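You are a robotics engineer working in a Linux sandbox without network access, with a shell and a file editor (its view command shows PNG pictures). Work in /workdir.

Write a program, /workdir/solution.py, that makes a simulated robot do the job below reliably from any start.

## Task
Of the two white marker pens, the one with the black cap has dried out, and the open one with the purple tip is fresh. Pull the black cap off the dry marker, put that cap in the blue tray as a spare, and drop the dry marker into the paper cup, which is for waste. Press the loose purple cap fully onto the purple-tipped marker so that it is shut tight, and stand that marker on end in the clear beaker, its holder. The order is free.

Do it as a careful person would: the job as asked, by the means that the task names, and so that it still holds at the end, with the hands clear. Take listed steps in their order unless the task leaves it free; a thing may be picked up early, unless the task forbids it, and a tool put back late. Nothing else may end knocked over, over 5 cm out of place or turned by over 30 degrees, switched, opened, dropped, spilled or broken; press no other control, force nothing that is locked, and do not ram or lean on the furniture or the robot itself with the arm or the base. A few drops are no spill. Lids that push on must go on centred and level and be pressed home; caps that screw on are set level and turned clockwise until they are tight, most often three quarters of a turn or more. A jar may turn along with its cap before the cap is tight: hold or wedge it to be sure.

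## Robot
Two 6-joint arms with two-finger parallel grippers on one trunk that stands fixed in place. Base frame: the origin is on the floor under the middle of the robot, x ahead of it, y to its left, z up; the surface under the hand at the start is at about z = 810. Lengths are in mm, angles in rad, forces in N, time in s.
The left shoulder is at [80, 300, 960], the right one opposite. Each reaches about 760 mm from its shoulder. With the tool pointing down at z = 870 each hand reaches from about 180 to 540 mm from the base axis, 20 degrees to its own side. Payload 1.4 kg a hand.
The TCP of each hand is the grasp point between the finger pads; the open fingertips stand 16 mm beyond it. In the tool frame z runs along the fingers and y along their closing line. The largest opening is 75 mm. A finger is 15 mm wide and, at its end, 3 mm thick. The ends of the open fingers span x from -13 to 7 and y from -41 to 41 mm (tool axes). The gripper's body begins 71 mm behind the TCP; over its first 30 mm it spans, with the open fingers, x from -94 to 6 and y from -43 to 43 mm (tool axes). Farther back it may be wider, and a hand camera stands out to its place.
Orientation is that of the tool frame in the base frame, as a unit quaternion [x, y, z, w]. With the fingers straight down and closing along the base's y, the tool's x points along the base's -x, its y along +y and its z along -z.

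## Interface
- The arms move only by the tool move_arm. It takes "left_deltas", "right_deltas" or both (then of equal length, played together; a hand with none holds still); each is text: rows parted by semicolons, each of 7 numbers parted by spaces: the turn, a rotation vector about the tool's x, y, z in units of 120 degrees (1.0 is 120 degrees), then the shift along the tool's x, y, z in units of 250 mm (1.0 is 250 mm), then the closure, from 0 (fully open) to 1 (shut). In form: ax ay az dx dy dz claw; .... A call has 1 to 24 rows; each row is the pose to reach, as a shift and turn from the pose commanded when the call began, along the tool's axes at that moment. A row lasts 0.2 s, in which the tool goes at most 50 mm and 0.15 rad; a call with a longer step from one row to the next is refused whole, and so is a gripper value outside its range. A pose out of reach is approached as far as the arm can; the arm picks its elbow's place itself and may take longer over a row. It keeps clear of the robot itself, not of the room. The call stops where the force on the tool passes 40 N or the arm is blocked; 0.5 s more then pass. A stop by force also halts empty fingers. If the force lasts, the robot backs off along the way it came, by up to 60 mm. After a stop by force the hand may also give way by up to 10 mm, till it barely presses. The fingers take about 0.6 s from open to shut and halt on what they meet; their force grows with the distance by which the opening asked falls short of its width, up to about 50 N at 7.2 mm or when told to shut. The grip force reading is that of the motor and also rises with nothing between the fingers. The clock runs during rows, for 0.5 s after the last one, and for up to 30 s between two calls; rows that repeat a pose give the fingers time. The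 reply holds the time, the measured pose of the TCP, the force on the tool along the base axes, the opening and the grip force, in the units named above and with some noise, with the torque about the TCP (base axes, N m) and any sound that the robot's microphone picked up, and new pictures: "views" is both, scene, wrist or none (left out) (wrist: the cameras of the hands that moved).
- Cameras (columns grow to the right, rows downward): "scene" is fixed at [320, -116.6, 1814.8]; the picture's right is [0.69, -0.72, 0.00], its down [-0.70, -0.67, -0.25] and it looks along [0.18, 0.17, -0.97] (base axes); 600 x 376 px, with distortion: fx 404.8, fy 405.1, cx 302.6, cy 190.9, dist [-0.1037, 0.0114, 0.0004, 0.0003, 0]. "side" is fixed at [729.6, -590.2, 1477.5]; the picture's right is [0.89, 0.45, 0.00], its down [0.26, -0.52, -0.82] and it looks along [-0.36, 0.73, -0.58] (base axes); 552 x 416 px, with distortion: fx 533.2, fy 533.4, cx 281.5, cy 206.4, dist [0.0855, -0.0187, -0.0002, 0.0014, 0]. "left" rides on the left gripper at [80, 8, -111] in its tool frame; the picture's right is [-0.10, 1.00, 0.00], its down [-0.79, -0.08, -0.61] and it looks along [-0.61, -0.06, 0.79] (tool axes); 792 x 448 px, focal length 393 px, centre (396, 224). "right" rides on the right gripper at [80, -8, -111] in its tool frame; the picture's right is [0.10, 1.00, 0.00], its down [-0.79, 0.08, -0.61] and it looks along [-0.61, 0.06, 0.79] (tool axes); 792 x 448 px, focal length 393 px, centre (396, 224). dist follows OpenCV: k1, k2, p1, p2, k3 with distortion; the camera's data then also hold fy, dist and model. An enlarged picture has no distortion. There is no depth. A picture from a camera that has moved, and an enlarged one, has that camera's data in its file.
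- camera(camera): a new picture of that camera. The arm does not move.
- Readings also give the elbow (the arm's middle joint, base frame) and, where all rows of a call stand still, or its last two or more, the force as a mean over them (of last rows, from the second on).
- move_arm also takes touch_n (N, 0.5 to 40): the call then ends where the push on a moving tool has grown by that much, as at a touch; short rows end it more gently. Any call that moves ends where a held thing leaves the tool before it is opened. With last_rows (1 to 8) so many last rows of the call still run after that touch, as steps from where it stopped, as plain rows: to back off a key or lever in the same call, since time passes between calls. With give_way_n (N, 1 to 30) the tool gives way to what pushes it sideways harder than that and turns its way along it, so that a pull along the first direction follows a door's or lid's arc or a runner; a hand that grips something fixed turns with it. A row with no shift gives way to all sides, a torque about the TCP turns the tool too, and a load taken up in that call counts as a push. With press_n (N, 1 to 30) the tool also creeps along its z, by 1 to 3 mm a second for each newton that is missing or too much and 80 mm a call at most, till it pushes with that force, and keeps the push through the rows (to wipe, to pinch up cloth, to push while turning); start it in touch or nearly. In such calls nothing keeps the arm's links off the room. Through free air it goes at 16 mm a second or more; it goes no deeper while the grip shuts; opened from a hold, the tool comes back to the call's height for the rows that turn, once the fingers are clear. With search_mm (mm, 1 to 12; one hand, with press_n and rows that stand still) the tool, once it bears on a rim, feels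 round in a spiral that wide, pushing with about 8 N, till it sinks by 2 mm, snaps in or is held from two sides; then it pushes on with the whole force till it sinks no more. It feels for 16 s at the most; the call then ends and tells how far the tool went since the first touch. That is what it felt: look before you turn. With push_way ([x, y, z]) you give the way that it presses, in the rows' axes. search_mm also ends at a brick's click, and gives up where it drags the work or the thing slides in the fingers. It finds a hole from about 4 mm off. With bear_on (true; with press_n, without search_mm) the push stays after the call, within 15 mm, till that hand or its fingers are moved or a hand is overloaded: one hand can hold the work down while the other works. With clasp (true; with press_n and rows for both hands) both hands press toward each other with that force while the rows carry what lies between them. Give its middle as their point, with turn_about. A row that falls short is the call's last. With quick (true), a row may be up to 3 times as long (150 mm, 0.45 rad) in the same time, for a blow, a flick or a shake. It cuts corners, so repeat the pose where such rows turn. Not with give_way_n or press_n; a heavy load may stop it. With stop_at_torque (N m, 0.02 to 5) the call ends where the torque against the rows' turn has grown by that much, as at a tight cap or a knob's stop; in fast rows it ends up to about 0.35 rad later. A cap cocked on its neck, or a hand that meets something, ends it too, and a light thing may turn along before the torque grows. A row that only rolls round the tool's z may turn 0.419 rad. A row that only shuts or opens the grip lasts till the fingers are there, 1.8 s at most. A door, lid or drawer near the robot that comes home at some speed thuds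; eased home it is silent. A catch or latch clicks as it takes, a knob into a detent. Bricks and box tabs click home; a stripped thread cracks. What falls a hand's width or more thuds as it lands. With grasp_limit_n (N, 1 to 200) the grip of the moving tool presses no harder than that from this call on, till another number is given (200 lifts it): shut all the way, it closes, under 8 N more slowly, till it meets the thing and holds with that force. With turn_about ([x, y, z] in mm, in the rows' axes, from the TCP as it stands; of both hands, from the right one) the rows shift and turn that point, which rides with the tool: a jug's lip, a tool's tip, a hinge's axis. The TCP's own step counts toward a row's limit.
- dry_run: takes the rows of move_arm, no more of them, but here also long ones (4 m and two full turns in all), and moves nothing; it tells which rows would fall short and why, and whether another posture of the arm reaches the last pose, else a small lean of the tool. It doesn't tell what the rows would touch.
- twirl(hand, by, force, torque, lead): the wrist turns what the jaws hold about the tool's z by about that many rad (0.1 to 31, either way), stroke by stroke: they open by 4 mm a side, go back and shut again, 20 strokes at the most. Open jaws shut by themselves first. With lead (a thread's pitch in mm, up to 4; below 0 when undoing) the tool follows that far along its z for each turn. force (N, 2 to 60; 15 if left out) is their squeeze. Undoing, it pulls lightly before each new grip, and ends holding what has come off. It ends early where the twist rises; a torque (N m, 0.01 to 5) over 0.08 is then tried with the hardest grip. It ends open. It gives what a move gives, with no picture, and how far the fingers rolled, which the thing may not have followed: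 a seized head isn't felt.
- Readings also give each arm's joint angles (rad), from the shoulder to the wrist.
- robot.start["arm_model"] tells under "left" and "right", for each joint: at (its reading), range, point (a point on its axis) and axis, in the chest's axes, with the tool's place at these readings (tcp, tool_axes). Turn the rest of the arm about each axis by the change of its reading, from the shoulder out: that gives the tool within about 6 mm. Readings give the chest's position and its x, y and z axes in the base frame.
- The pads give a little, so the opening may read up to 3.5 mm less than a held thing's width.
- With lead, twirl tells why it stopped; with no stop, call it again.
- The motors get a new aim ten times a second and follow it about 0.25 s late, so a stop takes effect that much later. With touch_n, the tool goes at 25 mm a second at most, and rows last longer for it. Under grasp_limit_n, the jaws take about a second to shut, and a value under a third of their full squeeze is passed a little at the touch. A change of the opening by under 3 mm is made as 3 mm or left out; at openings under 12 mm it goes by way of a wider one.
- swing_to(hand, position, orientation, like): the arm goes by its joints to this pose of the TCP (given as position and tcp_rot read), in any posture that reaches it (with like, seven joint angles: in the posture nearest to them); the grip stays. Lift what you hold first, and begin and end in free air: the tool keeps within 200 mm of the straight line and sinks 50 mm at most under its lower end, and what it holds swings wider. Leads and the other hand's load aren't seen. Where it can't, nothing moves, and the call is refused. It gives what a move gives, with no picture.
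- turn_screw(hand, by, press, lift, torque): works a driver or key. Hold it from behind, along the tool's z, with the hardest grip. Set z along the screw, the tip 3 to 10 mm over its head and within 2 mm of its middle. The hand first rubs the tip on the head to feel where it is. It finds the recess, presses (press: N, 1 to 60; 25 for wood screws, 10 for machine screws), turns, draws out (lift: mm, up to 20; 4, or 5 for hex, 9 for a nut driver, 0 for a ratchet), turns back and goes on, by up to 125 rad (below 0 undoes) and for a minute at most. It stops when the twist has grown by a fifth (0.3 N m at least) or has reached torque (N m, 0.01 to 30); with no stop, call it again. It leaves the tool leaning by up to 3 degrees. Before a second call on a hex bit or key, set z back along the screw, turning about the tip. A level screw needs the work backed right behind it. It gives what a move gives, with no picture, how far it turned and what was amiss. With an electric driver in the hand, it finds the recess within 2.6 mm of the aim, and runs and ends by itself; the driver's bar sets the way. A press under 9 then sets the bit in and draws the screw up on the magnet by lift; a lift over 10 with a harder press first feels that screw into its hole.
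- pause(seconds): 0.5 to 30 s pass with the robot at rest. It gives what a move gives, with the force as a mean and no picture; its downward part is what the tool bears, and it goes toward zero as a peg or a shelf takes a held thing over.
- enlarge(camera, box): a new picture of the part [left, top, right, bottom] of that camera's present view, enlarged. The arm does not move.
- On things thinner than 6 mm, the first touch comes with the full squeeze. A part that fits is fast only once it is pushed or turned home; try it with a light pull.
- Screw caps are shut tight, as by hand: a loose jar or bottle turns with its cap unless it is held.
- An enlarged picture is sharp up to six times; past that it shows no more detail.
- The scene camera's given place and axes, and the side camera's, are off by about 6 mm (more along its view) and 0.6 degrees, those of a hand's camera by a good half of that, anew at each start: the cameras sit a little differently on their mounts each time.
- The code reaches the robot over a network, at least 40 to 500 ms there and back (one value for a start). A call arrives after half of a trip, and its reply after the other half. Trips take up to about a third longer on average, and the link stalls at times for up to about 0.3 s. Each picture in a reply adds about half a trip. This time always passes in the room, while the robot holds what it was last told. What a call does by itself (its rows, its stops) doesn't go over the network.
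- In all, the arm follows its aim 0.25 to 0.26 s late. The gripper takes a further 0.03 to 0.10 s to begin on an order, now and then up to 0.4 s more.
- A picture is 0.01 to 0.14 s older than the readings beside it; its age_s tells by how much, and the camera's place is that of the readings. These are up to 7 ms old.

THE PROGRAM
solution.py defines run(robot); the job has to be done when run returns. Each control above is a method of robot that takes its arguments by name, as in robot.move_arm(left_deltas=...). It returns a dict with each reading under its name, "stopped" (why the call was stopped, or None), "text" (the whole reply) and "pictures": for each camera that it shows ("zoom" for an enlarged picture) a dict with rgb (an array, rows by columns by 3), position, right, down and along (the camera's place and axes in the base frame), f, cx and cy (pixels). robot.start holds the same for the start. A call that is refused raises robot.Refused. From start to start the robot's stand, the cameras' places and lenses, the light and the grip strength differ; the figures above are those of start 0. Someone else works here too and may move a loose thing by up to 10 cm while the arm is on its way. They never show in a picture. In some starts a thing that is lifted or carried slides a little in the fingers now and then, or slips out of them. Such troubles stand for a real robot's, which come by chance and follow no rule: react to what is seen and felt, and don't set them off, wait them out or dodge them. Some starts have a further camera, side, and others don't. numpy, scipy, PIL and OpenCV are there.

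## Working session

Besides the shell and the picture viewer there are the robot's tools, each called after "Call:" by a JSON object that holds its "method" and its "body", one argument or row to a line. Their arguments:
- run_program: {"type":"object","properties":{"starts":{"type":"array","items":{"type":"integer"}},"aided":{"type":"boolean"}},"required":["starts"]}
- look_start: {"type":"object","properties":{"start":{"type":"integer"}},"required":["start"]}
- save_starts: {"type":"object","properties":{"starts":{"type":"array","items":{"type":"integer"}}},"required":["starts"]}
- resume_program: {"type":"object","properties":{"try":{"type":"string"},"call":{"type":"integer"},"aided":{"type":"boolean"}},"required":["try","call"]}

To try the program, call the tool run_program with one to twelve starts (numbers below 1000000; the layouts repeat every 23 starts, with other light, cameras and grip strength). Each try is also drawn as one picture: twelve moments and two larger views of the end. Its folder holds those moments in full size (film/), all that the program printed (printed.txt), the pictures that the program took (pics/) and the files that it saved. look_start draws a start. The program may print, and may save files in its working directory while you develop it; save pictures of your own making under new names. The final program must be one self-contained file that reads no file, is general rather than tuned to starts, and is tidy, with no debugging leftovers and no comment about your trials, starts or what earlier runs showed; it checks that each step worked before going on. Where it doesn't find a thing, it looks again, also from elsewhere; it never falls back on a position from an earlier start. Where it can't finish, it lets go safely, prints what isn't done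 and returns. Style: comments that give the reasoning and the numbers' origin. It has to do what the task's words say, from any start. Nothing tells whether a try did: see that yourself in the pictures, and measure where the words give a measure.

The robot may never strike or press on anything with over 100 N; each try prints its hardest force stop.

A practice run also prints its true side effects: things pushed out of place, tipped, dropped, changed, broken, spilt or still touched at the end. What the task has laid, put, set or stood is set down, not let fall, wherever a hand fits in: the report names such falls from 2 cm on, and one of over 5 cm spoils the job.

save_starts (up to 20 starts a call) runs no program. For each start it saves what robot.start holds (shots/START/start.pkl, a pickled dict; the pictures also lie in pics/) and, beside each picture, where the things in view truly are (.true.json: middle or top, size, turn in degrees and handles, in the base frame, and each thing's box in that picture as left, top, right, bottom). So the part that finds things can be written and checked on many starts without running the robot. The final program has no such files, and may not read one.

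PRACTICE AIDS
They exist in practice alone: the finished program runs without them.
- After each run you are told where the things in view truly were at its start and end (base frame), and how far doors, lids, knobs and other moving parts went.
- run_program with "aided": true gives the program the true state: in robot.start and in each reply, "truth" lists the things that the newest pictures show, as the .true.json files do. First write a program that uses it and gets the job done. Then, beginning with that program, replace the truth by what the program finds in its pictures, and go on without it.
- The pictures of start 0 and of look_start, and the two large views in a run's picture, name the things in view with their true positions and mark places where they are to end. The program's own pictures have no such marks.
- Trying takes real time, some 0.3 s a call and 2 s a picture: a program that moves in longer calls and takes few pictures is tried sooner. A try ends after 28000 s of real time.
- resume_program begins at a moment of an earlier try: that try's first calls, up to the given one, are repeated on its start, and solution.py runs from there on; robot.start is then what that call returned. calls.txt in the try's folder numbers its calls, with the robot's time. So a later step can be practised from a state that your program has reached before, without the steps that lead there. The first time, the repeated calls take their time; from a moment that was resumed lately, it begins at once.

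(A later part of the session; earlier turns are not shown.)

```bash
cd /workdir; ls -la . src dev runs; wc -l src/*.py dev/*.py; cat src/a_head.py
```

```text
.:
total 52
drwxr-xr-x  9 agent agent 4096 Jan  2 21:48 .
drwxr-xr-x 22 root  root  4096 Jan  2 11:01 ..
drwxr-xr-x  2 agent agent 4096 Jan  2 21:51 dev
-rw-r--r--  1 agent agent  696 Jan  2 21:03 mont.py
drwxr-xr-x  2 agent agent 4096 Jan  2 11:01 pics
drwxr-xr-x  8 agent agent 4096 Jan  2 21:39 runs
drwxr-xr-x 42 agent agent 4096 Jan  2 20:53 shots
-rw-r--r--  1 agent agent 8925 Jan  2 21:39 solution.py
drwxr-xr-x  2 agent agent 4096 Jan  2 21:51 src
drwxr-xr-x  3 agent agent 4096 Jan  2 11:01 start0
drwxr-xr-x  2 agent agent 4096 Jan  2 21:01 v

dev:
total 64
drwxr-xr-x 2 agent agent 4096 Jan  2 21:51 .
drwxr-xr-x 9 agent agent 4096 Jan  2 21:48 ..
-rw-r--r-- 1 agent agent 2514 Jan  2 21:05 base.py
-rw-r--r-- 1 agent agent 1005 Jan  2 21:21 cam.py
-rw-r--r-- 1 agent agent 1494 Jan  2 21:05 exp1.py
-rw-r--r-- 1 agent agent  530 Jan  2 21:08 exp2.py
-rw-r--r-- 1 agent agent 2187 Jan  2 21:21 exp3.py
-rw-r--r-- 1 agent agent 2616 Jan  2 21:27 exp4.py
-rw-r--r-- 1 agent agent  808 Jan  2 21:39 exp5.py
-rw-r--r-- 1 agent agent 1351 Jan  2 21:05 feas.py
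-rw-r--r-- 1 agent agent 4598 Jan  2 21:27 mot.py
-rw-r--r-- 1 agent agent 1162 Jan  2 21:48 show.py
-rw-r--r-- 1 agent agent 1593 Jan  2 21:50 t_fit.py
-rw-r--r-- 1 agent agent  776 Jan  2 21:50 t_kin.py
-rw-r--r-- 1 agent agent 1318 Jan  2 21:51 t_survey.py

runs:
total 32
drwxr-xr-x 8 agent agent 4096 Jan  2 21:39 .
drwxr-xr-x 9 agent agent 4096 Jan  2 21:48 ..
drwxr-xr-x 4 agent agent 4096 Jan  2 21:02 003_start0
drwxr-xr-x 4 agent agent 4096 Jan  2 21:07 004_start0
drwxr-xr-x 4 agent agent 4096 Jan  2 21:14 005_start1
drwxr-xr-x 4 agent agent 4096 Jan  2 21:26 006_start27
drwxr-xr-x 4 agent agent 4096 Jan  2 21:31 007_start0
drwxr-xr-x 4 agent agent 4096 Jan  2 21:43 008_start0

src:
total 48
drwxr-xr-x 2 agent agent  4096 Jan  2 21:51 .
drwxr-xr-x 9 agent agent  4096 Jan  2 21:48 ..
-rw-r--r-- 1 agent agent  3605 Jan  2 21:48 a_head.py
-rw-r--r-- 1 agent agent 12499 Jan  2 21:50 b_vision.py
-rw-r--r-- 1 agent agent  6247 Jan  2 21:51 c_survey.py
-rw-r--r-- 1 agent agent  2137 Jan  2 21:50 d_world.py
-rw-r--r-- 1 agent agent  7450 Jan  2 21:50 e_arm.py
  125 src/a_head.py
  249 src/b_vision.py
  122 src/c_survey.py
   57 src/d_world.py
  155 src/e_arm.py
   54 dev/base.py
   15 dev/cam.py
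   28 dev/exp1.py
   11 dev/exp2.py
   30 dev/exp3.py
   39 dev/exp4.py
   14 dev/exp5.py
   21 dev/feas.py
   90 dev/mot.py
   18 dev/show.py
   23 dev/t_fit.py
   10 dev/t_kin.py
   18 dev/t_survey.py
 1079 total
"""Uncap and bin the dry marker, keep its cap, cap the fresh marker and stand it in the beaker.

Lengths are in mm, angles in rad, forces in N; places are in the base frame unless noted.
"""
import itertools
import math
from collections import namedtuple

import cv2
import numpy as np
from scipy import ndimage
from scipy.spatial import cKDTree
from scipy.spatial.transform import Rotation

DESK = 810.0                      # height of the desk top, from the robot's description
UP = np.array([0.0, 0.0, 1.0])
deg = math.radians

# Sizes of the things, measured in enlarged pictures.
RADIUS = 9.0                      # barrel and cap
BARREL = 90.5                     # white part, from the butt to the shoulder
NECK, NECK_RADIUS = 16.5, 6.5     # coloured part that the cap slides over
NIB = 27.5                        # shoulder to the point of the felt tip
CAP = 43.0
CUP_RADIUS, CUP_HEIGHT = 44.0, 112.0
BEAKER_RADIUS, BEAKER_HEIGHT = 50.0, 130.0
TRAY_HEIGHT = 70.0


class Setback(Exception):
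    """A step did not work out; the caller tidies up, looks again and goes on from what it sees."""


# ---------------------------------------------------------------- geometry

def unit(v):
    v = np.asarray(v, float)
    return v / max(np.linalg.norm(v), 1e-9)


def flat(v):
    return unit([v[0], v[1], 0.0])


def heading(angle):
    return np.array([math.cos(angle), math.sin(angle), 0.0])


def angle_between(u, v):
    return math.acos(np.clip(unit(u) @ unit(v), -1, 1))


def rot(vector):
    return cv2.Rodrigues(np.asarray(vector, float))[0]


def rotvec(R):
    return Rotation.from_matrix(R).as_rotvec()


def frame(z, x):
    """Rotation whose third axis is z and whose first axis is as near to x as can be."""
    z = unit(z)
    x = unit(np.asarray(x, float) - np.dot(x, z) * z)
    return np.column_stack([x, np.cross(z, x), z])


def pose(R, p):
    T = np.eye(4)
    T[:3, :3], T[:3, 3] = R, p
    return T


def inverse(T):
    return pose(T[:3, :3].T, -T[:3, :3].T @ T[:3, 3])


def apply(T, points):
    return np.asarray(points, float) @ T[:3, :3].T + T[:3, 3]


def shifted(T, shift):
    return pose(T[:3, :3], T[:3, 3] + shift)


def apart(A, B):
    """Distance and angle between two poses."""
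    return np.linalg.norm(A[:3, 3] - B[:3, 3]), np.linalg.norm(rotvec(A[:3, :3].T @ B[:3, :3]))


def between(A, B, t):
    turn = rotvec(A[:3, :3].T @ B[:3, :3])
    return pose(A[:3, :3] @ rot(turn * t), A[:3, 3] + (B[:3, 3] - A[:3, 3]) * t)


def leaning(camera_side, lean):
    """Hand orientation: fingers down and tilted by lean away from the side that the camera is on."""
    h, c, s = flat(camera_side), math.cos(lean), math.sin(lean)
    return frame(-UP * c - h * s, h * c - UP * s)


class Rod(namedtuple('Rod', 'point axis')):
    """Pose of a marker (point: its shoulder, axis: towards the tip) or of a cap (point: its
    mouth, axis: towards the shut end). A cap that is home has the same Rod as its marker."""

    def at(self, s):
        return self.point + np.multiply.outer(s, self.axis)

    def moved(self, T):
        return Rod(apply(T, self.point), T[:3, :3] @ self.axis)

    def shifted(self, shift):
        return Rod(self.point + shift, self.axis)

    def reversed(self, s):
        """The same line from its other end, which lies s along the axis."""
        return Rod(self.at(s), -self.axis)


def hand_for(held, goal, closing):
    """Hand pose that brings a held Rod (tool frame) to goal, the fingers closing along closing."""
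    R = frame(goal.axis, closing) @ frame(held.axis, [0, 1, 0]).T
    return pose(R, goal.point - R @ held.point)
```

```bash
cd /workdir; cat src/b_vision.py
```

```text
# ---------------------------------------------------------------- pictures

def project(pic, points):
    d = np.asarray(points, float) - pic['position']
    depth = np.maximum(d @ pic['along'], 1.0)
    x, y = d @ pic['right'] / depth, d @ pic['down'] / depth
    if pic.get('dist') is not None:
        k1, k2, p1, p2, k3 = pic['dist']
        r2 = np.minimum(x * x + y * y, 2.0)       # the lens model folds back far outside the picture
        k = 1 + r2 * (k1 + r2 * (k2 + r2 * k3))
        x, y = (x * k + 2 * p1 * x * y + p2 * (r2 + 2 * x * x),
                y * k + p1 * (r2 + 2 * y * y) + 2 * p2 * x * y)
    return np.stack([pic['cx'] + pic['f'] * x, pic['cy'] + pic.get('fy', pic['f']) * y], -1)


def in_picture(pic, points, border=2):
    u = project(pic, points)
    h, w = pic['rgb'].shape[:2]
    return (u[..., 0] > border) & (u[..., 0] < w - 1 - border) & (u[..., 1] > border) & (u[..., 1] < h - 1 - border)


def sample(image, u):
    """Values of an image at an array of pixel places, interpolated."""
    u = np.asarray(u, np.float32)
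    if u.ndim == 2:
        return sample(image, u[None])[0]
    return cv2.remap(image, u[..., 0], u[..., 1], cv2.INTER_LINEAR, borderMode=cv2.BORDER_REPLICATE)


def colour_maps(rgb):
    """How white, black and purple each pixel is, whatever the light.

    White and black are log brightness, so that a step in them is a contrast; purple is the share
    by which green falls short of red and blue (about 0.5 on the cap, 0 on grey, below 0 on the tray).
    """
    r, g, b = np.moveaxis(rgb.astype(np.float32), -1, 0)
    grey = (r + g + b) / 3
    return {'white': np.log(grey + 30), 'black': -np.log(grey + 30),
            'purple': np.clip((np.minimum(r, b) - g) / (grey + 12), 0, 0.4)}


class View:
    """A picture redrawn as if the camera looked straight at one place, at a fixed scale there."""

    def __init__(self, pic, centre, size, scale=4.0):
        self.pic, self.scale = pic, scale
        self.eye = np.asarray(pic['position'], float)
        distance = np.linalg.norm(centre - self.eye)
        right, down, along = frame(centre - self.eye, pic['right']).T
        half = size * scale / 2
        self.cam = dict(position=self.eye, right=right, down=down, along=along, f=scale * distance, cx=half, cy=half)
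        steps = (np.arange(int(2 * half)) - half) / scale
        grid = centre + steps[None, :, None] * right + steps[:, None, None] * down
        surplus = pic['f'] / distance / scale
        rgb = pic['rgb'].astype(np.float32)
        if surplus > 1.3:                         # average rather than skip pixels
            rgb = cv2.GaussianBlur(rgb, (0, 0), 0.4 * surplus)
        self.rgb = sample(rgb, project(pic, grid))
        self.maps = colour_maps(cv2.GaussianBlur(self.rgb, (0, 0), 1.0))

    def pixels(self, points):
        return project(self.cam, points)

    def shade(self, colour, points):
        return sample(self.maps[colour], self.pixels(points))


# ---------------------------------------------------------------- fitting markers and caps

# A shape is a list of cylinders along the axis. Of the two ends, those named stand free.
Part = namedtuple('Part', 'colour start stop radius ends')
EDGE = {'white': 0.10, 'black': 0.35, 'purple': 0.12}     # step in a colour map that makes a clear edge


def cap_shape(colour):
    return [Part(colour, 0.0, CAP, RADIUS, (-1, 1))]


def marker_shape(colour, capped):
    barrel = Part('white', -BARREL, 0.0, RADIUS, (-1,))
    if capped:
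        return [barrel, Part(colour, 0.0, CAP, RADIUS, (1,))]
    return [barrel, Part(colour, 0.0, NECK - 1, NECK_RADIUS, (-1,)), Part(colour, NECK + 2, NIB, 1.8, (1,))]


class Outline:
    """Points on a shape's outline as one camera sees it, and their outward directions."""

    def __init__(self, shape, rod, eye):
        rows = []
        for part in shape:
            count = int(np.clip((part.stop - part.start) / 2, 3, 18))
            for s in np.linspace(part.start + 1.5, part.stop - 1.5, count):
                rows += [(s, part.radius, side * np.pi / 2, 0, part.colour) for side in (-1, 1)]
            for end in part.ends:
                s = part.stop if end > 0 else part.start
                # If the end's face shows, its far rim bounds the thing, otherwise its near rim.
                shows = end * rod.axis @ (eye - rod.at(s)) > 0
                if shows and part.radius == NECK_RADIUS:      # the neck's foot is then behind the barrel
                    continue
                middle = np.pi if shows else 0.0
                spread = np.linspace(-0.9, 0.9, 7) if part.radius > 3 else [0.0]
                rows += [(s, part.radius, middle + turn, end, part.colour) for turn in spread]
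        self.s, self.radius, self.turn, self.end, self.colour = (np.array(c) for c in zip(*rows))
        self.eye = eye

    def keep(self, mask):
        for name in ('s', 'radius', 'turn', 'end', 'colour'):
            setattr(self, name, getattr(self, name)[mask])

    def points(self, rod, swell=0.0, ds=0.0, dturn=0.0):
        towards = self.eye - rod.point
        towards = towards - (towards @ rod.axis) * rod.axis
        distance = np.linalg.norm(towards)
        near = towards / distance
        radius = self.radius + swell
        grazing = np.sign(self.turn) * np.arccos(np.minimum(radius / distance, 0.9))
        turn = np.where(self.end == 0, grazing, self.turn) + dturn
        across = np.cos(turn)[:, None] * near + np.sin(turn)[:, None] * np.cross(rod.axis, near)
        return rod.at(self.s + ds + self.end * swell) + radius[:, None] * across

    def normals(self, view, rod):
        side = self.end == 0
        u = view.pixels(self.points(rod))
        along = view.pixels(self.points(rod, ds=side * 0.5, dturn=~side * 0.05)) - u
        n = np.stack([along[:, 1], -along[:, 0]], -1) / np.linalg.norm(along, axis=1)[:, None]
        inside = view.pixels(rod.at(self.s - self.end * 3.0))
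        return n * np.sign(np.sum(n * (u - inside), 1))[:, None]

    def steps(self, view, u, n):
        """How much the part's colour falls off outwards at pixels u (outline point, any, 2); 1 is a clear edge."""
        out = np.zeros(u.shape[:2], np.float32)
        for colour in set(self.colour):
            k = self.colour == colour
            half = 0.6 * view.scale * n[k][:, None]
            out[k] = (sample(view.maps[colour], u[k] - half) - sample(view.maps[colour], u[k] + half)) / EDGE[colour]
            if colour == 'white':                 # a barrel's shaded side may be darker than the desk
                out[k] = np.maximum(out[k], np.minimum(-0.5 * out[k], 0.6))
        return np.maximum(out, -0.3)


def hidden_by(points, eye, blockers, reach):
    """Which points have one of the blockers within reach of their line of sight."""
    rays = points - eye
    length = np.linalg.norm(rays, axis=1)
    others = blockers - eye
    along = (rays / length[:, None]) @ others.T
    aside2 = np.sum(others ** 2, 1) - along ** 2
    return ((aside2 < reach ** 2) & (along > 25) & (along < length[:, None] + reach)).any(1)


# How far a guess may be off: reach is the farthest shift, height and tilt are the usual errors
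# along and out of the plane across normal (the line of sight if None), yaw is the largest turn in it.
Doubt = namedtuple('Doubt', 'reach normal height tilt yaw')
Fit = namedtuple('Fit', 'rod quality')


def coarse_match(view, outline, guess, doubt):
    """Try all shifts, depths and turns within the doubt; the outline that meets most edges wins."""
    step = 0.7 if doubt.reach < 12 else 1.0
    grid = np.arange(-doubt.reach, doubt.reach + step / 2, step)
    shifts = np.array([(a, b) for a in grid for b in grid if a * a + b * b <= doubt.reach ** 2])
    across = shifts @ np.array([view.cam['right'], view.cam['down']])
    middle = guess.at(outline.s.mean())
    sight = unit(middle - view.eye)
    distance = np.linalg.norm(middle - view.eye)
    near = doubt.height > 2                       # only then does the apparent size tell the depth
    depths = distance * np.array([-0.08, -0.04, 0, 0.04, 0.08]) if near else [0.0]
    lying = abs(guess.axis @ doubt.normal) < 0.9
    spin = doubt.normal if lying else sight
    yaws = np.linspace(-doubt.yaw, doubt.yaw, 2 * int(doubt.yaw / 0.055 + 0.5) + 1)
    tilts = (-doubt.tilt, 0, doubt.tilt) if near and lying else (0,)
    weight = np.where(outline.end == 0, 1.0, 2.0) * np.where(outline.colour == 'white', 1.0, 1.5)
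    best, best_score = guess, -np.inf
    for depth, yaw, tilt in itertools.product(depths, yaws, tilts):
        R = rot(spin * yaw + np.cross(guess.axis, doubt.normal) * tilt)
        tried = Rod(middle + sight * depth + R @ (guess.point - middle), R @ guess.axis)
        u = view.pixels(outline.points(tried))[:, None] + shifts * view.scale
        steps = outline.steps(view, u, outline.normals(view, tried))
        moves = across * (1 + depth / distance) + sight * depth
        score = weight @ np.minimum(steps, 1.5) / weight.sum() - 0.08 * np.sum(shifts ** 2, 1) / doubt.reach ** 2
        if near:
            score -= 0.015 * (moves @ doubt.normal / doubt.height) ** 2
        k = score.argmax()
        if score[k] > best_score:
            best, best_score = tried.shifted(moves[k] - sight * depth), score[k]
    if not near:                                  # back onto the known plane, along the line of sight
        sight = unit(best.at(outline.s.mean()) - view.eye)
        best = best.shifted(sight * ((middle - best.at(outline.s.mean())) @ doubt.normal) / (sight @ doubt.normal))
    return best


def fit_rod(view, shape, guess, doubt, blockers=None):
    """Fit a shape's outline to the edges in a view.

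    Parts of the outline that the blockers (points on the robot) hide are left out; quality is the
    share of the rest that lies on clear edges.
    """
    outline = Outline(shape, guess, view.eye)
    points = outline.points(guess)
    visible = in_picture(view.pic, points)
    if blockers is not None:
        visible &= ~hidden_by(points, view.eye, blockers, 6.0)
    if visible.sum() < 8:
        return Fit(guess, 0.0)
    outline.keep(visible)
    s_mid = outline.s.mean()
    if doubt.normal is None:
        sight = guess.at(s_mid) - view.eye
        doubt = doubt._replace(normal=unit(sight - (sight @ guess.axis) * guess.axis))
    known = doubt.normal
    rod = coarse_match(view, outline, guess, doubt)
    start, swell = rod, 0.0

    def varied(x):
        e1, e2, _ = frame(rod.axis, UP if abs(rod.axis[2]) < 0.9 else [1, 0, 0]).T
        axis = unit(rod.axis + x[3] * e1 + x[4] * e2)
        return Rod(rod.at(s_mid) + x[:3] - s_mid * axis, axis), swell + x[5]

    for window in (3.0, 2.0, 1.5, 1.0, 1.0):
        u, n = view.pixels(outline.points(rod, swell)), outline.normals(view, rod)
        offsets = np.arange(-window * view.scale, window * view.scale + 0.1, 0.5)
        steps = outline.steps(view, u[:, None] + offsets[None, :, None] * n[:, None], n)
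        peak = (steps * np.exp(-0.5 * (offsets / (window * view.scale)) ** 2)).argmax(1)
        strength = steps[np.arange(len(u)), peak]
        # The middle of the step's crest is steadier than its highest sample.
        crest = np.maximum(steps - 0.6 * strength[:, None], 0) * (np.abs(offsets - offsets[peak][:, None]) <= 0.8 * view.scale)
        edge = u + n * ((crest @ offsets) / (crest.sum(1) + 1e-6))[:, None]

        def misfit(x):
            r, sw = varied(x)
            miss = np.sum((view.pixels(outline.points(r, sw)) - edge) * n, 1) / view.scale
            moved = r.at(s_mid) - guess.at(s_mid)
            leaned = r.axis - guess.axis
            out_of_plane = leaned if abs(guess.axis @ known) > 0.9 else (leaned @ known) * known
            # Flat facets and blur change the apparent radius by some tenths of a mm: swell.
            priors = np.r_[moved @ known / doubt.height, out_of_plane / doubt.tilt, sw / 0.15,
                           (r.at(s_mid) - start.at(s_mid)) / 15, (r.axis - start.axis) / 0.15]
            return miss, priors

        miss, priors = misfit(np.zeros(6))
        deltas = [misfit(1e-3 * e) for e in np.eye(6)]
        weight = np.clip(strength, 0, 1) / (1 + (miss / (0.35 * window)) ** 2) / 0.5
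        A = np.array([np.r_[(m - miss) * weight, p - priors] for m, p in deltas]).T / 1e-3
        rod, swell = varied(np.linalg.lstsq(A, -np.r_[miss * weight, priors], rcond=None)[0])
    good = (strength > 0.5) & (np.abs(miss) < 0.7)
    return Fit(rod, float(good.mean()))
```

```bash
cd /workdir; cat src/c_survey.py src/d_world.py
```

```text
# ---------------------------------------------------------------- finding things from above

class Plan:
    """A picture redrawn as a map of one level plane; rows run along x, columns along y."""

    # All of the desk that the arms can reach.
    LOW, HIGH = (230.0, -620.0), (800.0, 700.0)

    def __init__(self, pic, height, cell=2.0, low=LOW, high=HIGH):
        self.low, self.cell, self.height = np.array(low), cell, height
        x, y = np.meshgrid(np.arange(low[0], high[0], cell), np.arange(low[1], high[1], cell), indexing='ij')
        self.places = np.stack([x, y, np.full_like(x, height)], -1)
        self.rgb = sample(pic['rgb'].astype(np.float32), project(pic, self.places))
        self.seen = in_picture(pic, self.places)
        self.maps = colour_maps(self.rgb)

    def mean_over(self, image, axis, along, across):
        """At each place, the image's mean over a rectangle given in mm along and across an axis."""
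        steps = np.arange(-96, 96.1, self.cell)
        x, y = np.meshgrid(steps, steps, indexing='ij')
        a, b = x * axis[0] + y * axis[1], y * axis[0] - x * axis[1]
        kernel = (np.clip(np.minimum(a - along[0], along[1] - a) / self.cell + 0.5, 0, 1)
                  * np.clip(np.minimum(b - across[0], across[1] - b) / self.cell + 0.5, 0, 1))
        return cv2.filter2D(image, -1, (kernel / kernel.sum()).astype(np.float32))

    def peaks(self, score, least, spacing, count):
        """Indices of the highest scores, at least spacing apart."""
        score = np.where(self.seen, score, -np.inf)
        found = []
        while len(found) < count and score.max() > least:
            k = np.unravel_index(score.argmax(), score.shape)
            found.append(k)
            score[np.linalg.norm(self.places - self.places[k], axis=-1) < spacing] = -np.inf
        return found


def marker_candidates(pic):
    """Likely shoulders of lying markers by colour: a bar brighter than both flanks with a coloured end."""
    plan = Plan(pic, DESK + RADIUS)
    white, purple = plan.maps['white'], plan.maps['purple']
    angles = np.arange(0, 2 * np.pi, deg(7.5))
    scores = {'purple': [], 'black': []}
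    for angle in angles:
        axis = heading(angle)
        bar = np.inf
        for half in ((-86, -46), (-44, -4)):
            flanks = [plan.mean_over(white, axis, half, side) for side in ((-19, -12), (12, 19))]
            bar = np.minimum(bar, plan.mean_over(white, axis, half, (-5, 5)) - np.maximum(*flanks))
        neck = ((2, 15), (-4, 4))
        beside = np.minimum(*[plan.mean_over(white, axis, (2, 15), side) for side in ((-21, -14), (14, 21))])
        tint = plan.mean_over(purple, axis, *neck)
        dark = beside - plan.mean_over(white, axis, *neck) - 3 * tint
        for colour, end in (('purple', tint / 0.25), ('black', dark / 0.9)):
            scores[colour].append(np.sqrt(np.clip(bar / 0.2, 0, 1.5) * np.clip(end, 0, 1.2)))
    found = {}
    for colour, stack in scores.items():
        stack = np.array(stack)
        found[colour] = [Rod(plan.places[k], heading(angles[stack[:, k[0], k[1]].argmax()]))
                         for k in plan.peaks(stack.max(0), 0.3, 30, 3)]
    return found


def spot_candidates(pic, colour):
    """Middles of small purple or black patches that could be a loose cap, the likeliest first."""
    plan = Plan(pic, DESK + 15)
    if colour == 'purple':
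        strength = plan.maps['purple'] / 0.3
    else:
        # Darker than the surroundings by what is left when dark things up to 36 mm wide are closed over.
        bright = np.log(plan.rgb.max(-1) + 30)
        strength = (cv2.morphologyEx(bright, cv2.MORPH_CLOSE, disc(9)) - bright) / 0.9 - 4 * plan.maps['purple']
    labels, count = ndimage.label((strength > 0.55) & plan.seen)
    spots = []
    for k, box in enumerate(ndimage.find_objects(labels), 1):
        mask = labels[box] == k
        places = plan.places[box][mask]
        area = mask.sum() * plan.cell ** 2
        # A cap covers from 250 mm2 (end on) to 800 mm2 (side on), more when it touches a marker's tip.
        if 150 < area < 1500 and np.ptp(places, axis=0).max() < 85:
            spots.append((strength[box][mask].mean() * min(area, 400), places.mean(0)))
    return [place for _, place in sorted(spots, key=lambda spot: -spot[0])]


def disc(radius):
    return cv2.getStructuringElement(cv2.MORPH_ELLIPSE, (2 * radius + 1, 2 * radius + 1))


def ring_score(plan, radius):
    """At each place, the share of a circle round it on which there is an edge that runs along it."""
    smooth = cv2.GaussianBlur(plan.maps['white'], (0, 0), 0.7)
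    gx, gy = (cv2.Scharr(smooth, -1, *order) / 32 / plan.cell for order in ((0, 1), (1, 0)))
    weight = 1 / (gx * gx + gy * gy + 0.006 ** 2)          # faint edges count as much as strong ones
    steps = np.arange(-64, 64.1, plan.cell)
    x, y = np.meshgrid(steps, steps, indexing='ij')
    r = np.hypot(x, y) + 1e-6
    band = np.exp(-0.5 * ((r - radius) / 2.2) ** 2)
    band /= band.sum()
    # Doubled angles make the two flanks of a thin line agree and cancel out texture.
    return (cv2.filter2D((gx * gx - gy * gy) * weight, -1, (band * (x * x - y * y) / r ** 2).astype(np.float32))
            + cv2.filter2D(2 * gx * gy * weight, -1, (band * 2 * x * y / r ** 2).astype(np.float32)))


def vessel_candidates(pic, radius, height):
    plan = Plan(pic, DESK + height)
    return [plan.places[k] for k in plan.peaks(ring_score(plan, radius - 1), 0.2, 30, 5)]


def find_tray(pic):
    """The largest strongly blue patch, as a rectangle at the height of its rim."""
    plan = Plan(pic, DESK + TRAY_HEIGHT, 3.0)
    r, g, b = np.moveaxis(plan.rgb, -1, 0)
    blue = ((b - r > 0.45 * b) & (b - g > 0.22 * b) & (b > 35) & plan.seen).astype(np.uint8)
    labels, count = ndimage.label(cv2.morphologyEx(blue, cv2.MORPH_OPEN, disc(3)))
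    sizes = np.bincount(labels.ravel(), minlength=2)[1:] * plan.cell ** 2
    if sizes.max() < 12000:
        return None
    places = plan.places[labels == sizes.argmax() + 1][:, :2].astype(np.float32)
    centre, size, turn = cv2.minAreaRect(places)
    axes = np.array([heading(deg(turn)), heading(deg(turn + 90))])
    return Tray(np.array([*centre, plan.height]), axes, np.array(size) / 2, plan.height)


# ---------------------------------------------------------------- what must not be touched

class Vessel(namedtuple('Vessel', 'centre radius top')):
    """An upright round container; centre is the middle of its rim."""

    def distance(self, points, hollow=False):
        aside = np.linalg.norm(points[:, :2] - self.centre[:2], axis=1) - self.radius
        aside = np.maximum(aside, -aside - 3 if hollow else 0)
        return np.hypot(np.maximum(aside, 0), np.maximum(points[:, 2] - self.top, 0))


class Tray(namedtuple('Tray', 'centre axes half top')):
    """An open box; axes are the directions of its sides (rows), half their half lengths."""

    def beyond(self, points):
        return np.abs((points - self.centre) @ self.axes.T) - self.half

    def distance(self, points, hollow=False):
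        beyond = self.beyond(points)
        aside = np.linalg.norm(np.maximum(beyond, 0), axis=1)
        if hollow:
            aside = np.maximum(aside, -beyond.max(1) - 6)
        return np.hypot(aside, np.maximum(points[:, 2] - self.top, 0))


class Item(namedtuple('Item', 'rod colour barrel capped')):
    """A marker (barrel is true), with or without its cap, or a loose cap."""

    @property
    def span(self):
        return (-BARREL if self.barrel else 0.0), (CAP if self.capped else NIB)

    @property
    def shape(self):
        return marker_shape(self.colour, self.capped) if self.barrel else cap_shape(self.colour)

    @property
    def middle(self):
        return self.rod.at(sum(self.span) / 2)

    @property
    def standing(self):
        return abs(self.rod.axis[2]) > 0.7

    def beads(self):
        """Centres of balls of the barrel's radius that fill the thing."""
        start, stop = self.span[0] + RADIUS, self.span[1] - RADIUS
        return self.rod.at(np.linspace(start, stop, int((stop - start) / 9) + 2))

    def distance(self, points, hollow=False):
        s = np.clip((points - self.rod.point) @ self.rod.axis, self.span[0] + 6, self.span[1] - 6)
        return np.linalg.norm(points - self.rod.at(s), axis=1) - RADIUS

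    def placed(self, rod):
        return self._replace(rod=rod)
```

```bash
cd /workdir; cat src/e_arm.py; cat dev/mot.py; cat dev/exp4.py
```

```text
# ---------------------------------------------------------------- the arms

class Chain:
    """Closed-form kinematics of one arm, with the link sizes of its arm_model.

    Joints: base yaw, shoulder, elbow and wrist pitch in one upright plane, wrist yaw, roll.
    """

    def __init__(self, model, chest):
        base, shoulder, _, elbow, pitch, yaw, roll = np.array(model['point']) + chest
        axes = np.array(model['tool_axes'])
        tool = frame(axes[2], axes[0])
        centre = roll + tool[:, 2] * ((yaw - roll) @ tool[:, 2])      # where yaw and roll axes cross
        self.foot = np.array([base[0], base[1], shoulder[2]])
        self.offset = np.linalg.norm(shoulder - self.foot)
        self.upper, self.fore = np.linalg.norm(elbow - shoulder), np.linalg.norm(pitch - elbow)
        self.kink = angle_between(elbow - shoulder, pitch - elbow) - model['at'][3]
        self.link = np.linalg.norm(centre - pitch)
        self.tool = tool.T @ (np.array(model['tcp']) + chest - centre)
        limits = np.array(model['range'])[[0, 1, 3, 4, 5, 6]]
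        limits[0] = -1.7, 1.7
        limits[2, 0] = 0.1 - self.kink            # stay on the bent side of the stretched elbow
        limits[4] -= np.pi / 2
        self.low, self.high = limits.T

    def joints(self, T):
        """Joint angles for a pose, None if it is out of reach; the ranges are not checked."""
        x, z = T[:3, 0], T[:3, 2]
        w = T[:3, 3] - T[:3, :3] @ self.tool - self.foot
        base = math.atan2(w[1], w[0])
        c, s = math.cos(base), math.sin(base)
        pitch = math.atan2(z[0] * c + z[1] * s, z[2]) % (2 * math.pi)
        yaw = math.asin(max(-1.0, min(1.0, z[1] * c - z[0] * s)))
        r = math.hypot(w[0], w[1]) - self.offset - self.link * math.sin(pitch)
        h = w[2] - self.link * math.cos(pitch)
        cosine = (r * r + h * h - self.upper ** 2 - self.fore ** 2) / (2 * self.upper * self.fore)
        if abs(cosine) >= 1:
            return None
        bend = math.acos(cosine)
        shoulder = math.atan2(r, h) - math.atan2(self.fore * math.sin(bend), self.upper + self.fore * cosine)
        n = np.array([math.cos(pitch) * c, math.cos(pitch) * s, -math.sin(pitch)])
        roll = math.atan2(-T[:3, 1] @ n, x @ n)
        return np.array([base, shoulder, bend - self.kink, pitch - shoulder - bend + self.kink, yaw, roll])

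    def margin(self, T):
        """How far the joint that is nearest to an end of its range is from it."""
        q = self.joints(T)
        return -1.0 if q is None else min((q - self.low).min(), (self.high - q).min())

    def links(self, q):
        """The tool's pose, and a point on each joint's axis with that axis."""
        out, side = heading(q[0]), heading(q[0] + math.pi / 2)

        def tilted(angle):
            return math.sin(angle) * out + math.cos(angle) * UP

        pitch = q[1] + q[2] + q[3]
        shoulder = self.foot + self.offset * out
        elbow = shoulder + self.upper * tilted(q[1])
        wrist = elbow + self.fore * tilted(q[1] + q[2] + self.kink)
        centre = wrist + self.link * tilted(pitch)
        n = tilted(pitch + math.pi / 2)
        z = math.cos(q[4]) * tilted(pitch) + math.sin(q[4]) * side
        m = math.cos(q[4]) * side - math.sin(q[4]) * tilted(pitch)
        c, s = math.cos(q[5]), math.sin(q[5])
        R = np.column_stack([c * n + s * m, c * m - s * n, z])
        return (pose(R, centre + R @ self.tool), np.array([self.foot, shoulder, elbow, wrist, centre, centre]),
                np.array([UP, side, side, side, -n, z]))

    def jacobian(self, q, point):
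        _, origins, axes = self.links(q)
        return np.vstack([np.cross(axes, point - origins).T, axes.T])


def finger_points(gap):
    """Points on both fingers (tool frame): wedges that widen from the tip, as pictures of the hand show."""
    points = []
    for z, left, thick in ((16, -6, 3), (8, -14, 4), (0, -22, 5), (-10, -31, 7), (-20, -41, 10),
                           (-30, -50, 15), (-40, -66, 21), (-50, -99, 28), (-62, -99, 28)):
        for x in np.linspace(left, 7, int((7 - left) / 12) + 2):
            for y in (gap / 2 + thick, gap / 2 + 1)[:1 + (thick > 6)]:
                points += [(x, y, z), (x, -y, z)]
    return np.array(points)


def housing_balls(camera_y):
    """Balls (x, y, z, radius; tool frame) that cover the gripper's body, the wrist and the camera."""
    balls = [(x, y, -78, 13) for x in np.linspace(-85, -3, 6) for y in np.linspace(-33, 33, 5)]
    balls += [(-82, 0, -96, 20), (-44, 0, -105, 33), (-44, 0, -135, 33), (-44, 0, -172, 45)]
    balls += [(x, camera_y, -121, 8) for x in range(-10, 75, 12)] + [(88, camera_y, -119, 18)]
    return np.array(balls, float)


class Arm:
    """One arm: its readings, the pose last commanded, what it holds, and its basic moves."""

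    OPEN = 75.0
    # Joint stiffness in N mm/rad, from how the force reading grows with the lag behind the command.
    STIFFNESS = np.array([80.0, 80.0, 80.0, 40.0, 40.0, 40.0]) * 1000

    def __init__(self, name, start):
        self.name = name
        self.side = 1.0 if name == 'left' else -1.0
        self.chain = Chain(start['arm_model'][name], np.array(start['chest position']))
        self.housing = housing_balls(8 * self.side)
        self.read(start)
        self.command = self.pose.copy()
        self.opening = self.OPEN                  # asked for; 0 is a full squeeze
        self.held = None                          # an Item in the tool frame
        self.fingers = {}

    def read(self, reply):
        if self.name + '_position' in reply:
            self.pose = pose(Rotation.from_quat(reply[self.name + '_tcp_rot']).as_matrix(), reply[self.name + '_position'])
            self.gap = reply[self.name + '_finger_gap']
            self.force = np.array(reply.get(self.name + '_mean force', reply[self.name + '_contact_force']))

    def rows(self, poses):
        back = inverse(self.command)
        lines = []
        for T in poses:
            step = back @ T
            row = np.r_[rotvec(step[:3, :3]) / deg(120), step[:3, 3] / 250, 1 - self.opening / self.OPEN]
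            lines.append(' '.join(f'{v:.6f}' for v in row))
        return ';'.join(lines)

    def finger_points(self, gap=None):
        gap = round(self.gap if gap is None else gap)
        if gap not in self.fingers:
            self.fingers[gap] = finger_points(gap)
        return self.fingers[gap]

    def balls(self, T, gap=None):
        """Centres and radii of balls that cover the fingers (these come first), hand and forearm."""
        fingers = self.finger_points(gap)
        centres = apply(T, np.vstack([fingers, self.housing[:, :3]]))
        radii = np.r_[np.zeros(len(fingers)), self.housing[:, 3]]
        q = self.chain.joints(T)
        if q is not None:
            elbow, wrist = self.chain.links(q)[1][2:4]
            centres = np.vstack([centres, np.linspace(wrist, elbow, 6)])
            radii = np.r_[radii, np.full(6, 45.0)]
        return centres, radii

    def carried(self, T=None):
        """The held thing in the base frame."""
        return self.held.placed(self.held.rod.moved(self.pose if T is None else T))

    def loaded(self, T, point, force):
        """The command under which the soft joints, held at T, push with force at point."""
        q = self.chain.joints(T)
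        torque = self.chain.jacobian(q, point)[:3].T @ force
        return self.chain.links(q + torque / self.STIFFNESS)[0]


LOG = []
def dump():
    pickle.dump(LOG, open('log.pkl', 'wb'))
def between(A, B, t):
    return pose(A[:3, :3] @ rotm(rotv(A[:3, :3].T @ B[:3, :3]) * t), A[:3, 3] + (B[:3, 3] - A[:3, 3]) * t)
def apart(A, B):
    return np.linalg.norm(A[:3, 3] - B[:3, 3]), np.linalg.norm(rotv(A[:3, :3].T @ B[:3, :3]))
def shifted(T, d):
    T = T.copy(); T[:3, 3] += d; return T
class Arm:
    def __init__(s, bot, name, start):
        s.bot, s.name = bot, name
        s.kin = Kin(start['arm_model'][name], np.array(start['chest position']))
        s.read(start); s.cmd = s.T.copy(); s.claw = 0.
    def read(s, r):
        n = s.name
        if n + '_position' not in r: return
        s.T = pose(Rot.from_quat(r[n + '_tcp_rot']).as_matrix(), r[n + '_position'])
        s.q = np.array(r[n + '_joint angles'])[s.kin.idx]
        s.gap = r[n + '_finger_gap']; s.grip = r[n + '_gripper_force']
        s.force = np.array(r.get(n + '_mean force', r[n + '_contact_force']))
    def rows(s, poses):
        out = []
        for T in poses:
            D = inv(s.cmd) @ T
            out.append(' '.join('%.6f' % v for v in np.r_[rotv(D[:3, :3]) / np.radians(120), D[:3, 3] / 250, s.claw]))
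        return ';'.join(out)
    def follow(s, poses, **kw):
        for i in range(0, len(poses), 24):
            part = poses[i:i + 24]
            r = s.bot.call('move_arm', **{s.name + '_deltas': s.rows(part)}, **kw)
            if r['stopped'] or 'out of reach' in r['text']:
                print('  !', s.name, r['stopped'], [l for l in r['text'].split('\n') if 'reach' in l])
                s.cmd = s.T.copy(); return False
            s.cmd = part[-1].copy()
        return True
    def line(s, T, step=30., turn=.1, hold=0, **kw):
        d, a = apart(s.cmd, T); n = int(max(1, np.ceil(d / step), np.ceil(a / turn)))
        return s.follow([between(s.cmd, T, (i + 1) / n) for i in range(n)] + [T] * hold, **kw)
    def nudge(s, T, gain=1., **kw):
        C = pose(rotm(gain * rotv(T[:3, :3] @ s.T[:3, :3].T)) @ s.cmd[:3, :3], s.cmd[:3, 3] + gain * (T[:3, 3] - s.T[:3, 3]))
        return s.line(C, hold=1, **kw)
    def settle(s, T, tol=1., n=4):
        for _ in range(n):
            d, a = apart(s.T, T)
            if d < tol and a < tol / 60: break
            s.nudge(T)
    def set_gap(s, gap, **kw):
        s.claw = float(np.clip(1 - gap / 75., 0, 1)); return s.follow([s.cmd] * 3, **kw)
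    def swing(s, T):
        s.bot.call('swing_to', hand=s.name, position=[float(v) for v in T[:3, 3]], orientation=[float(v) for v in Rot.from_matrix(T[:3, :3]).as_quat()])
        s.cmd = T.copy()
    def dq(s, A, B):
        J = s.kin.jac(s.q)[1]
        return np.linalg.solve(J, np.r_[A[:3, 3] - B[:3, 3], rotv(A[:3, :3] @ B[:3, :3].T)])
    def plus(s, T, dq):
        v = s.kin.jac(s.q)[1] @ dq
        return pose(rotm(v[3:]) @ T[:3, :3], T[:3, 3] + v[:3])
    def lag(s):
        return np.r_[s.T[:3, 3] - s.cmd[:3, 3], np.degrees(rotv(s.T[:3, :3] @ s.cmd[:3, :3].T))]
class Bot:
    def __init__(s, robot):
        s.robot = robot; s.n = 0
        s.arms = {h: Arm(s, h, robot.start) for h in ('left', 'right')}
        s.truth = robot.start.get('truth')
    def call(s, name, **kw):
        r = getattr(s.robot, name)(**kw); s.n += 1
        for a in s.arms.values(): a.read(r)
        s.last = r
        if r.get('truth'): s.truth = r['truth']
        LOG.append(dict(n=s.n, name=name, kw={k: v for k, v in kw.items() if 'deltas' not in k}, text=r['text'], truth=r.get('truth'),
                        T={h: a.T for h, a in s.arms.items()}, q={h: a.q for h, a in s.arms.items()}, gap={h: a.gap for h, a in s.arms.items()},
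                        pics={c: {k: v for k, v in p.items() if k != 'rgb'} for c, p in r.get('pictures', {}).items()}))
        return r
    def true(s, name, near):
        c = [t for t in s.truth if t['name'] == name]
        return min(c, key=lambda t: np.linalg.norm(np.array(t['centre']) - near))
def hand_pose(p_t, a_t, P, a, y):
    """hand pose that brings the held point p_t and direction a_t (tool frame) to P and a, the tool's y near y"""
    R = frame(a, y) @ frame(a_t, [0, 1, 0]).T
    return pose(R, np.asarray(P, float) - R @ p_t)
def fine(arm, T, tol=.8, n=6):
    for _ in range(n):
        d, a = apart(arm.T, T)
        if d < tol and a < .015: break
        arm.nudge(T, gain=.7)
def joint_move(arm, T, **kw):
    q0 = arm.kin.ik(arm.cmd, arm.q); q1 = arm.kin.ik(T, q0, n=100)
    n = int(max(np.abs(q1 - q0).max() / .05, apart(arm.cmd, T)[0] / 25)) + 1
    return arm.follow([arm.kin.fk(q0 + (q1 - q0) * (i + 1) / n) for i in range(n - 1)] + [T], **kw)
def run(robot):
    b = Bot(robot); L, R = b.arms['left'], b.arms['right']; d = np.radians
    def rep(tag, a): print(f'{b.n:3d} {tag:14s}', a.T[:3, 3], 'lag', a.lag(), 'F', a.force, 'gap', a.gap, a.grip)
    def snap(*cams):
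        for c in cams: b.call('camera', camera=c)
    caps = [t for t in b.truth if t['name'] == 'marker cap' and t['tilt'] == 0]
    cap = np.array(caps[0]['centre']); mk = np.array(b.true('marker', cap + [40, -160, 0])['centre'])
    R.line(shifted(R.cmd, [-20, 0, 80])); L.line(shifted(L.cmd, [-20, 0, 80]))
    Rm = table_grip([60 - cap[0], -300 - cap[1]], d(30))
    G = pose(Rm, np.r_[cap[:2], 832] - Rm @ [0, 0, 16])
    R.claw = 1 - 44 / 75
    joint_move(R, shifted(G, [-30, -30, 110])); fine(R, shifted(G, [-30, -30, 110])); snap('right')
    R.line(shifted(G, [0, 0, 50])); fine(R, shifted(G, [0, 0, 50])); snap('right')
    R.line(shifted(G, [0, 0, 25]), step=10); fine(R, shifted(G, [0, 0, 25])); snap('right')
    R.line(G, step=8); fine(R, G); snap('right'); rep('at cap', R)
    R.set_gap(0); rep('shut', R); snap('right')
    pc = (inv(R.T) @ np.r_[cap[:2], 810, 1])[:3]; ac = R.T[:3, :3].T @ -UP; pc[1] = 0; ac[1] = 0
    R.line(shifted(R.cmd, [0, 0, 80]), step=15); snap('right'); rep('lifted', R)
    joint_move(R, hand_pose(pc, ac, [400, -230, 1000], [0, 1, 0], [0, 0, 1]) if 0 else shifted(pose(table_grip([-1, 0], d(45)), [380, -280, 1000]), 0))
    Rm = table_grip([0, 1], d(38))
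    G = pose(Rm, mk + [0, 59 - 25, -7] - Rm @ [7, 0, 16]); L.claw = 1 - 36 / 75
    joint_move(L, shifted(G, [-20, 40, 110])); fine(L, shifted(G, [-20, 40, 110])); snap('left')
    L.line(shifted(G, [0, 0, 50])); fine(L, shifted(G, [0, 0, 50])); snap('left')
    L.line(shifted(G, [0, 0, 22]), step=10); fine(L, shifted(G, [0, 0, 22])); snap('left')
    L.line(G, step=8); fine(L, G); snap('left'); rep('at marker', L)
    L.set_gap(0); rep('shut', L); snap('left')
    pm = (inv(L.T) @ np.r_[mk + [0, 59 - 90.5, 0], 1])[:3]; am = L.T[:3, :3].T @ [0, -1, 0]; pm[1] = 0; am[1] = 0
    print('pc', pc, ac, 'pm', pm, am)
    L.line(shifted(L.cmd, [-20, 30, 80]), step=15); snap('left')
    P = np.array([430, 40, 920.])
    A = hand_pose(pm, am, P, [0, -1, 0], [1, 0, 0]); L.line(A); fine(L, A); rep('A', L)
    B = hand_pose(pc, ac, P + [0, -45, 0], [0, 1, 0], [0, 0, -1])
    if B[0, 0] > 0: B = hand_pose(pc, ac, P + [0, -45, 0], [0, 1, 0], [0, 0, 1])
    print(B, R.kin.ik(B, n=100))
    joint_move(R, shifted(B, [-20, -40, 70])); R.line(B); fine(R, B); rep('B', R)
    snap('left', 'right', 'scene', 'side')
    for t in b.truth:
        if 'marker' in t['name']: print(t)
    dump()
```

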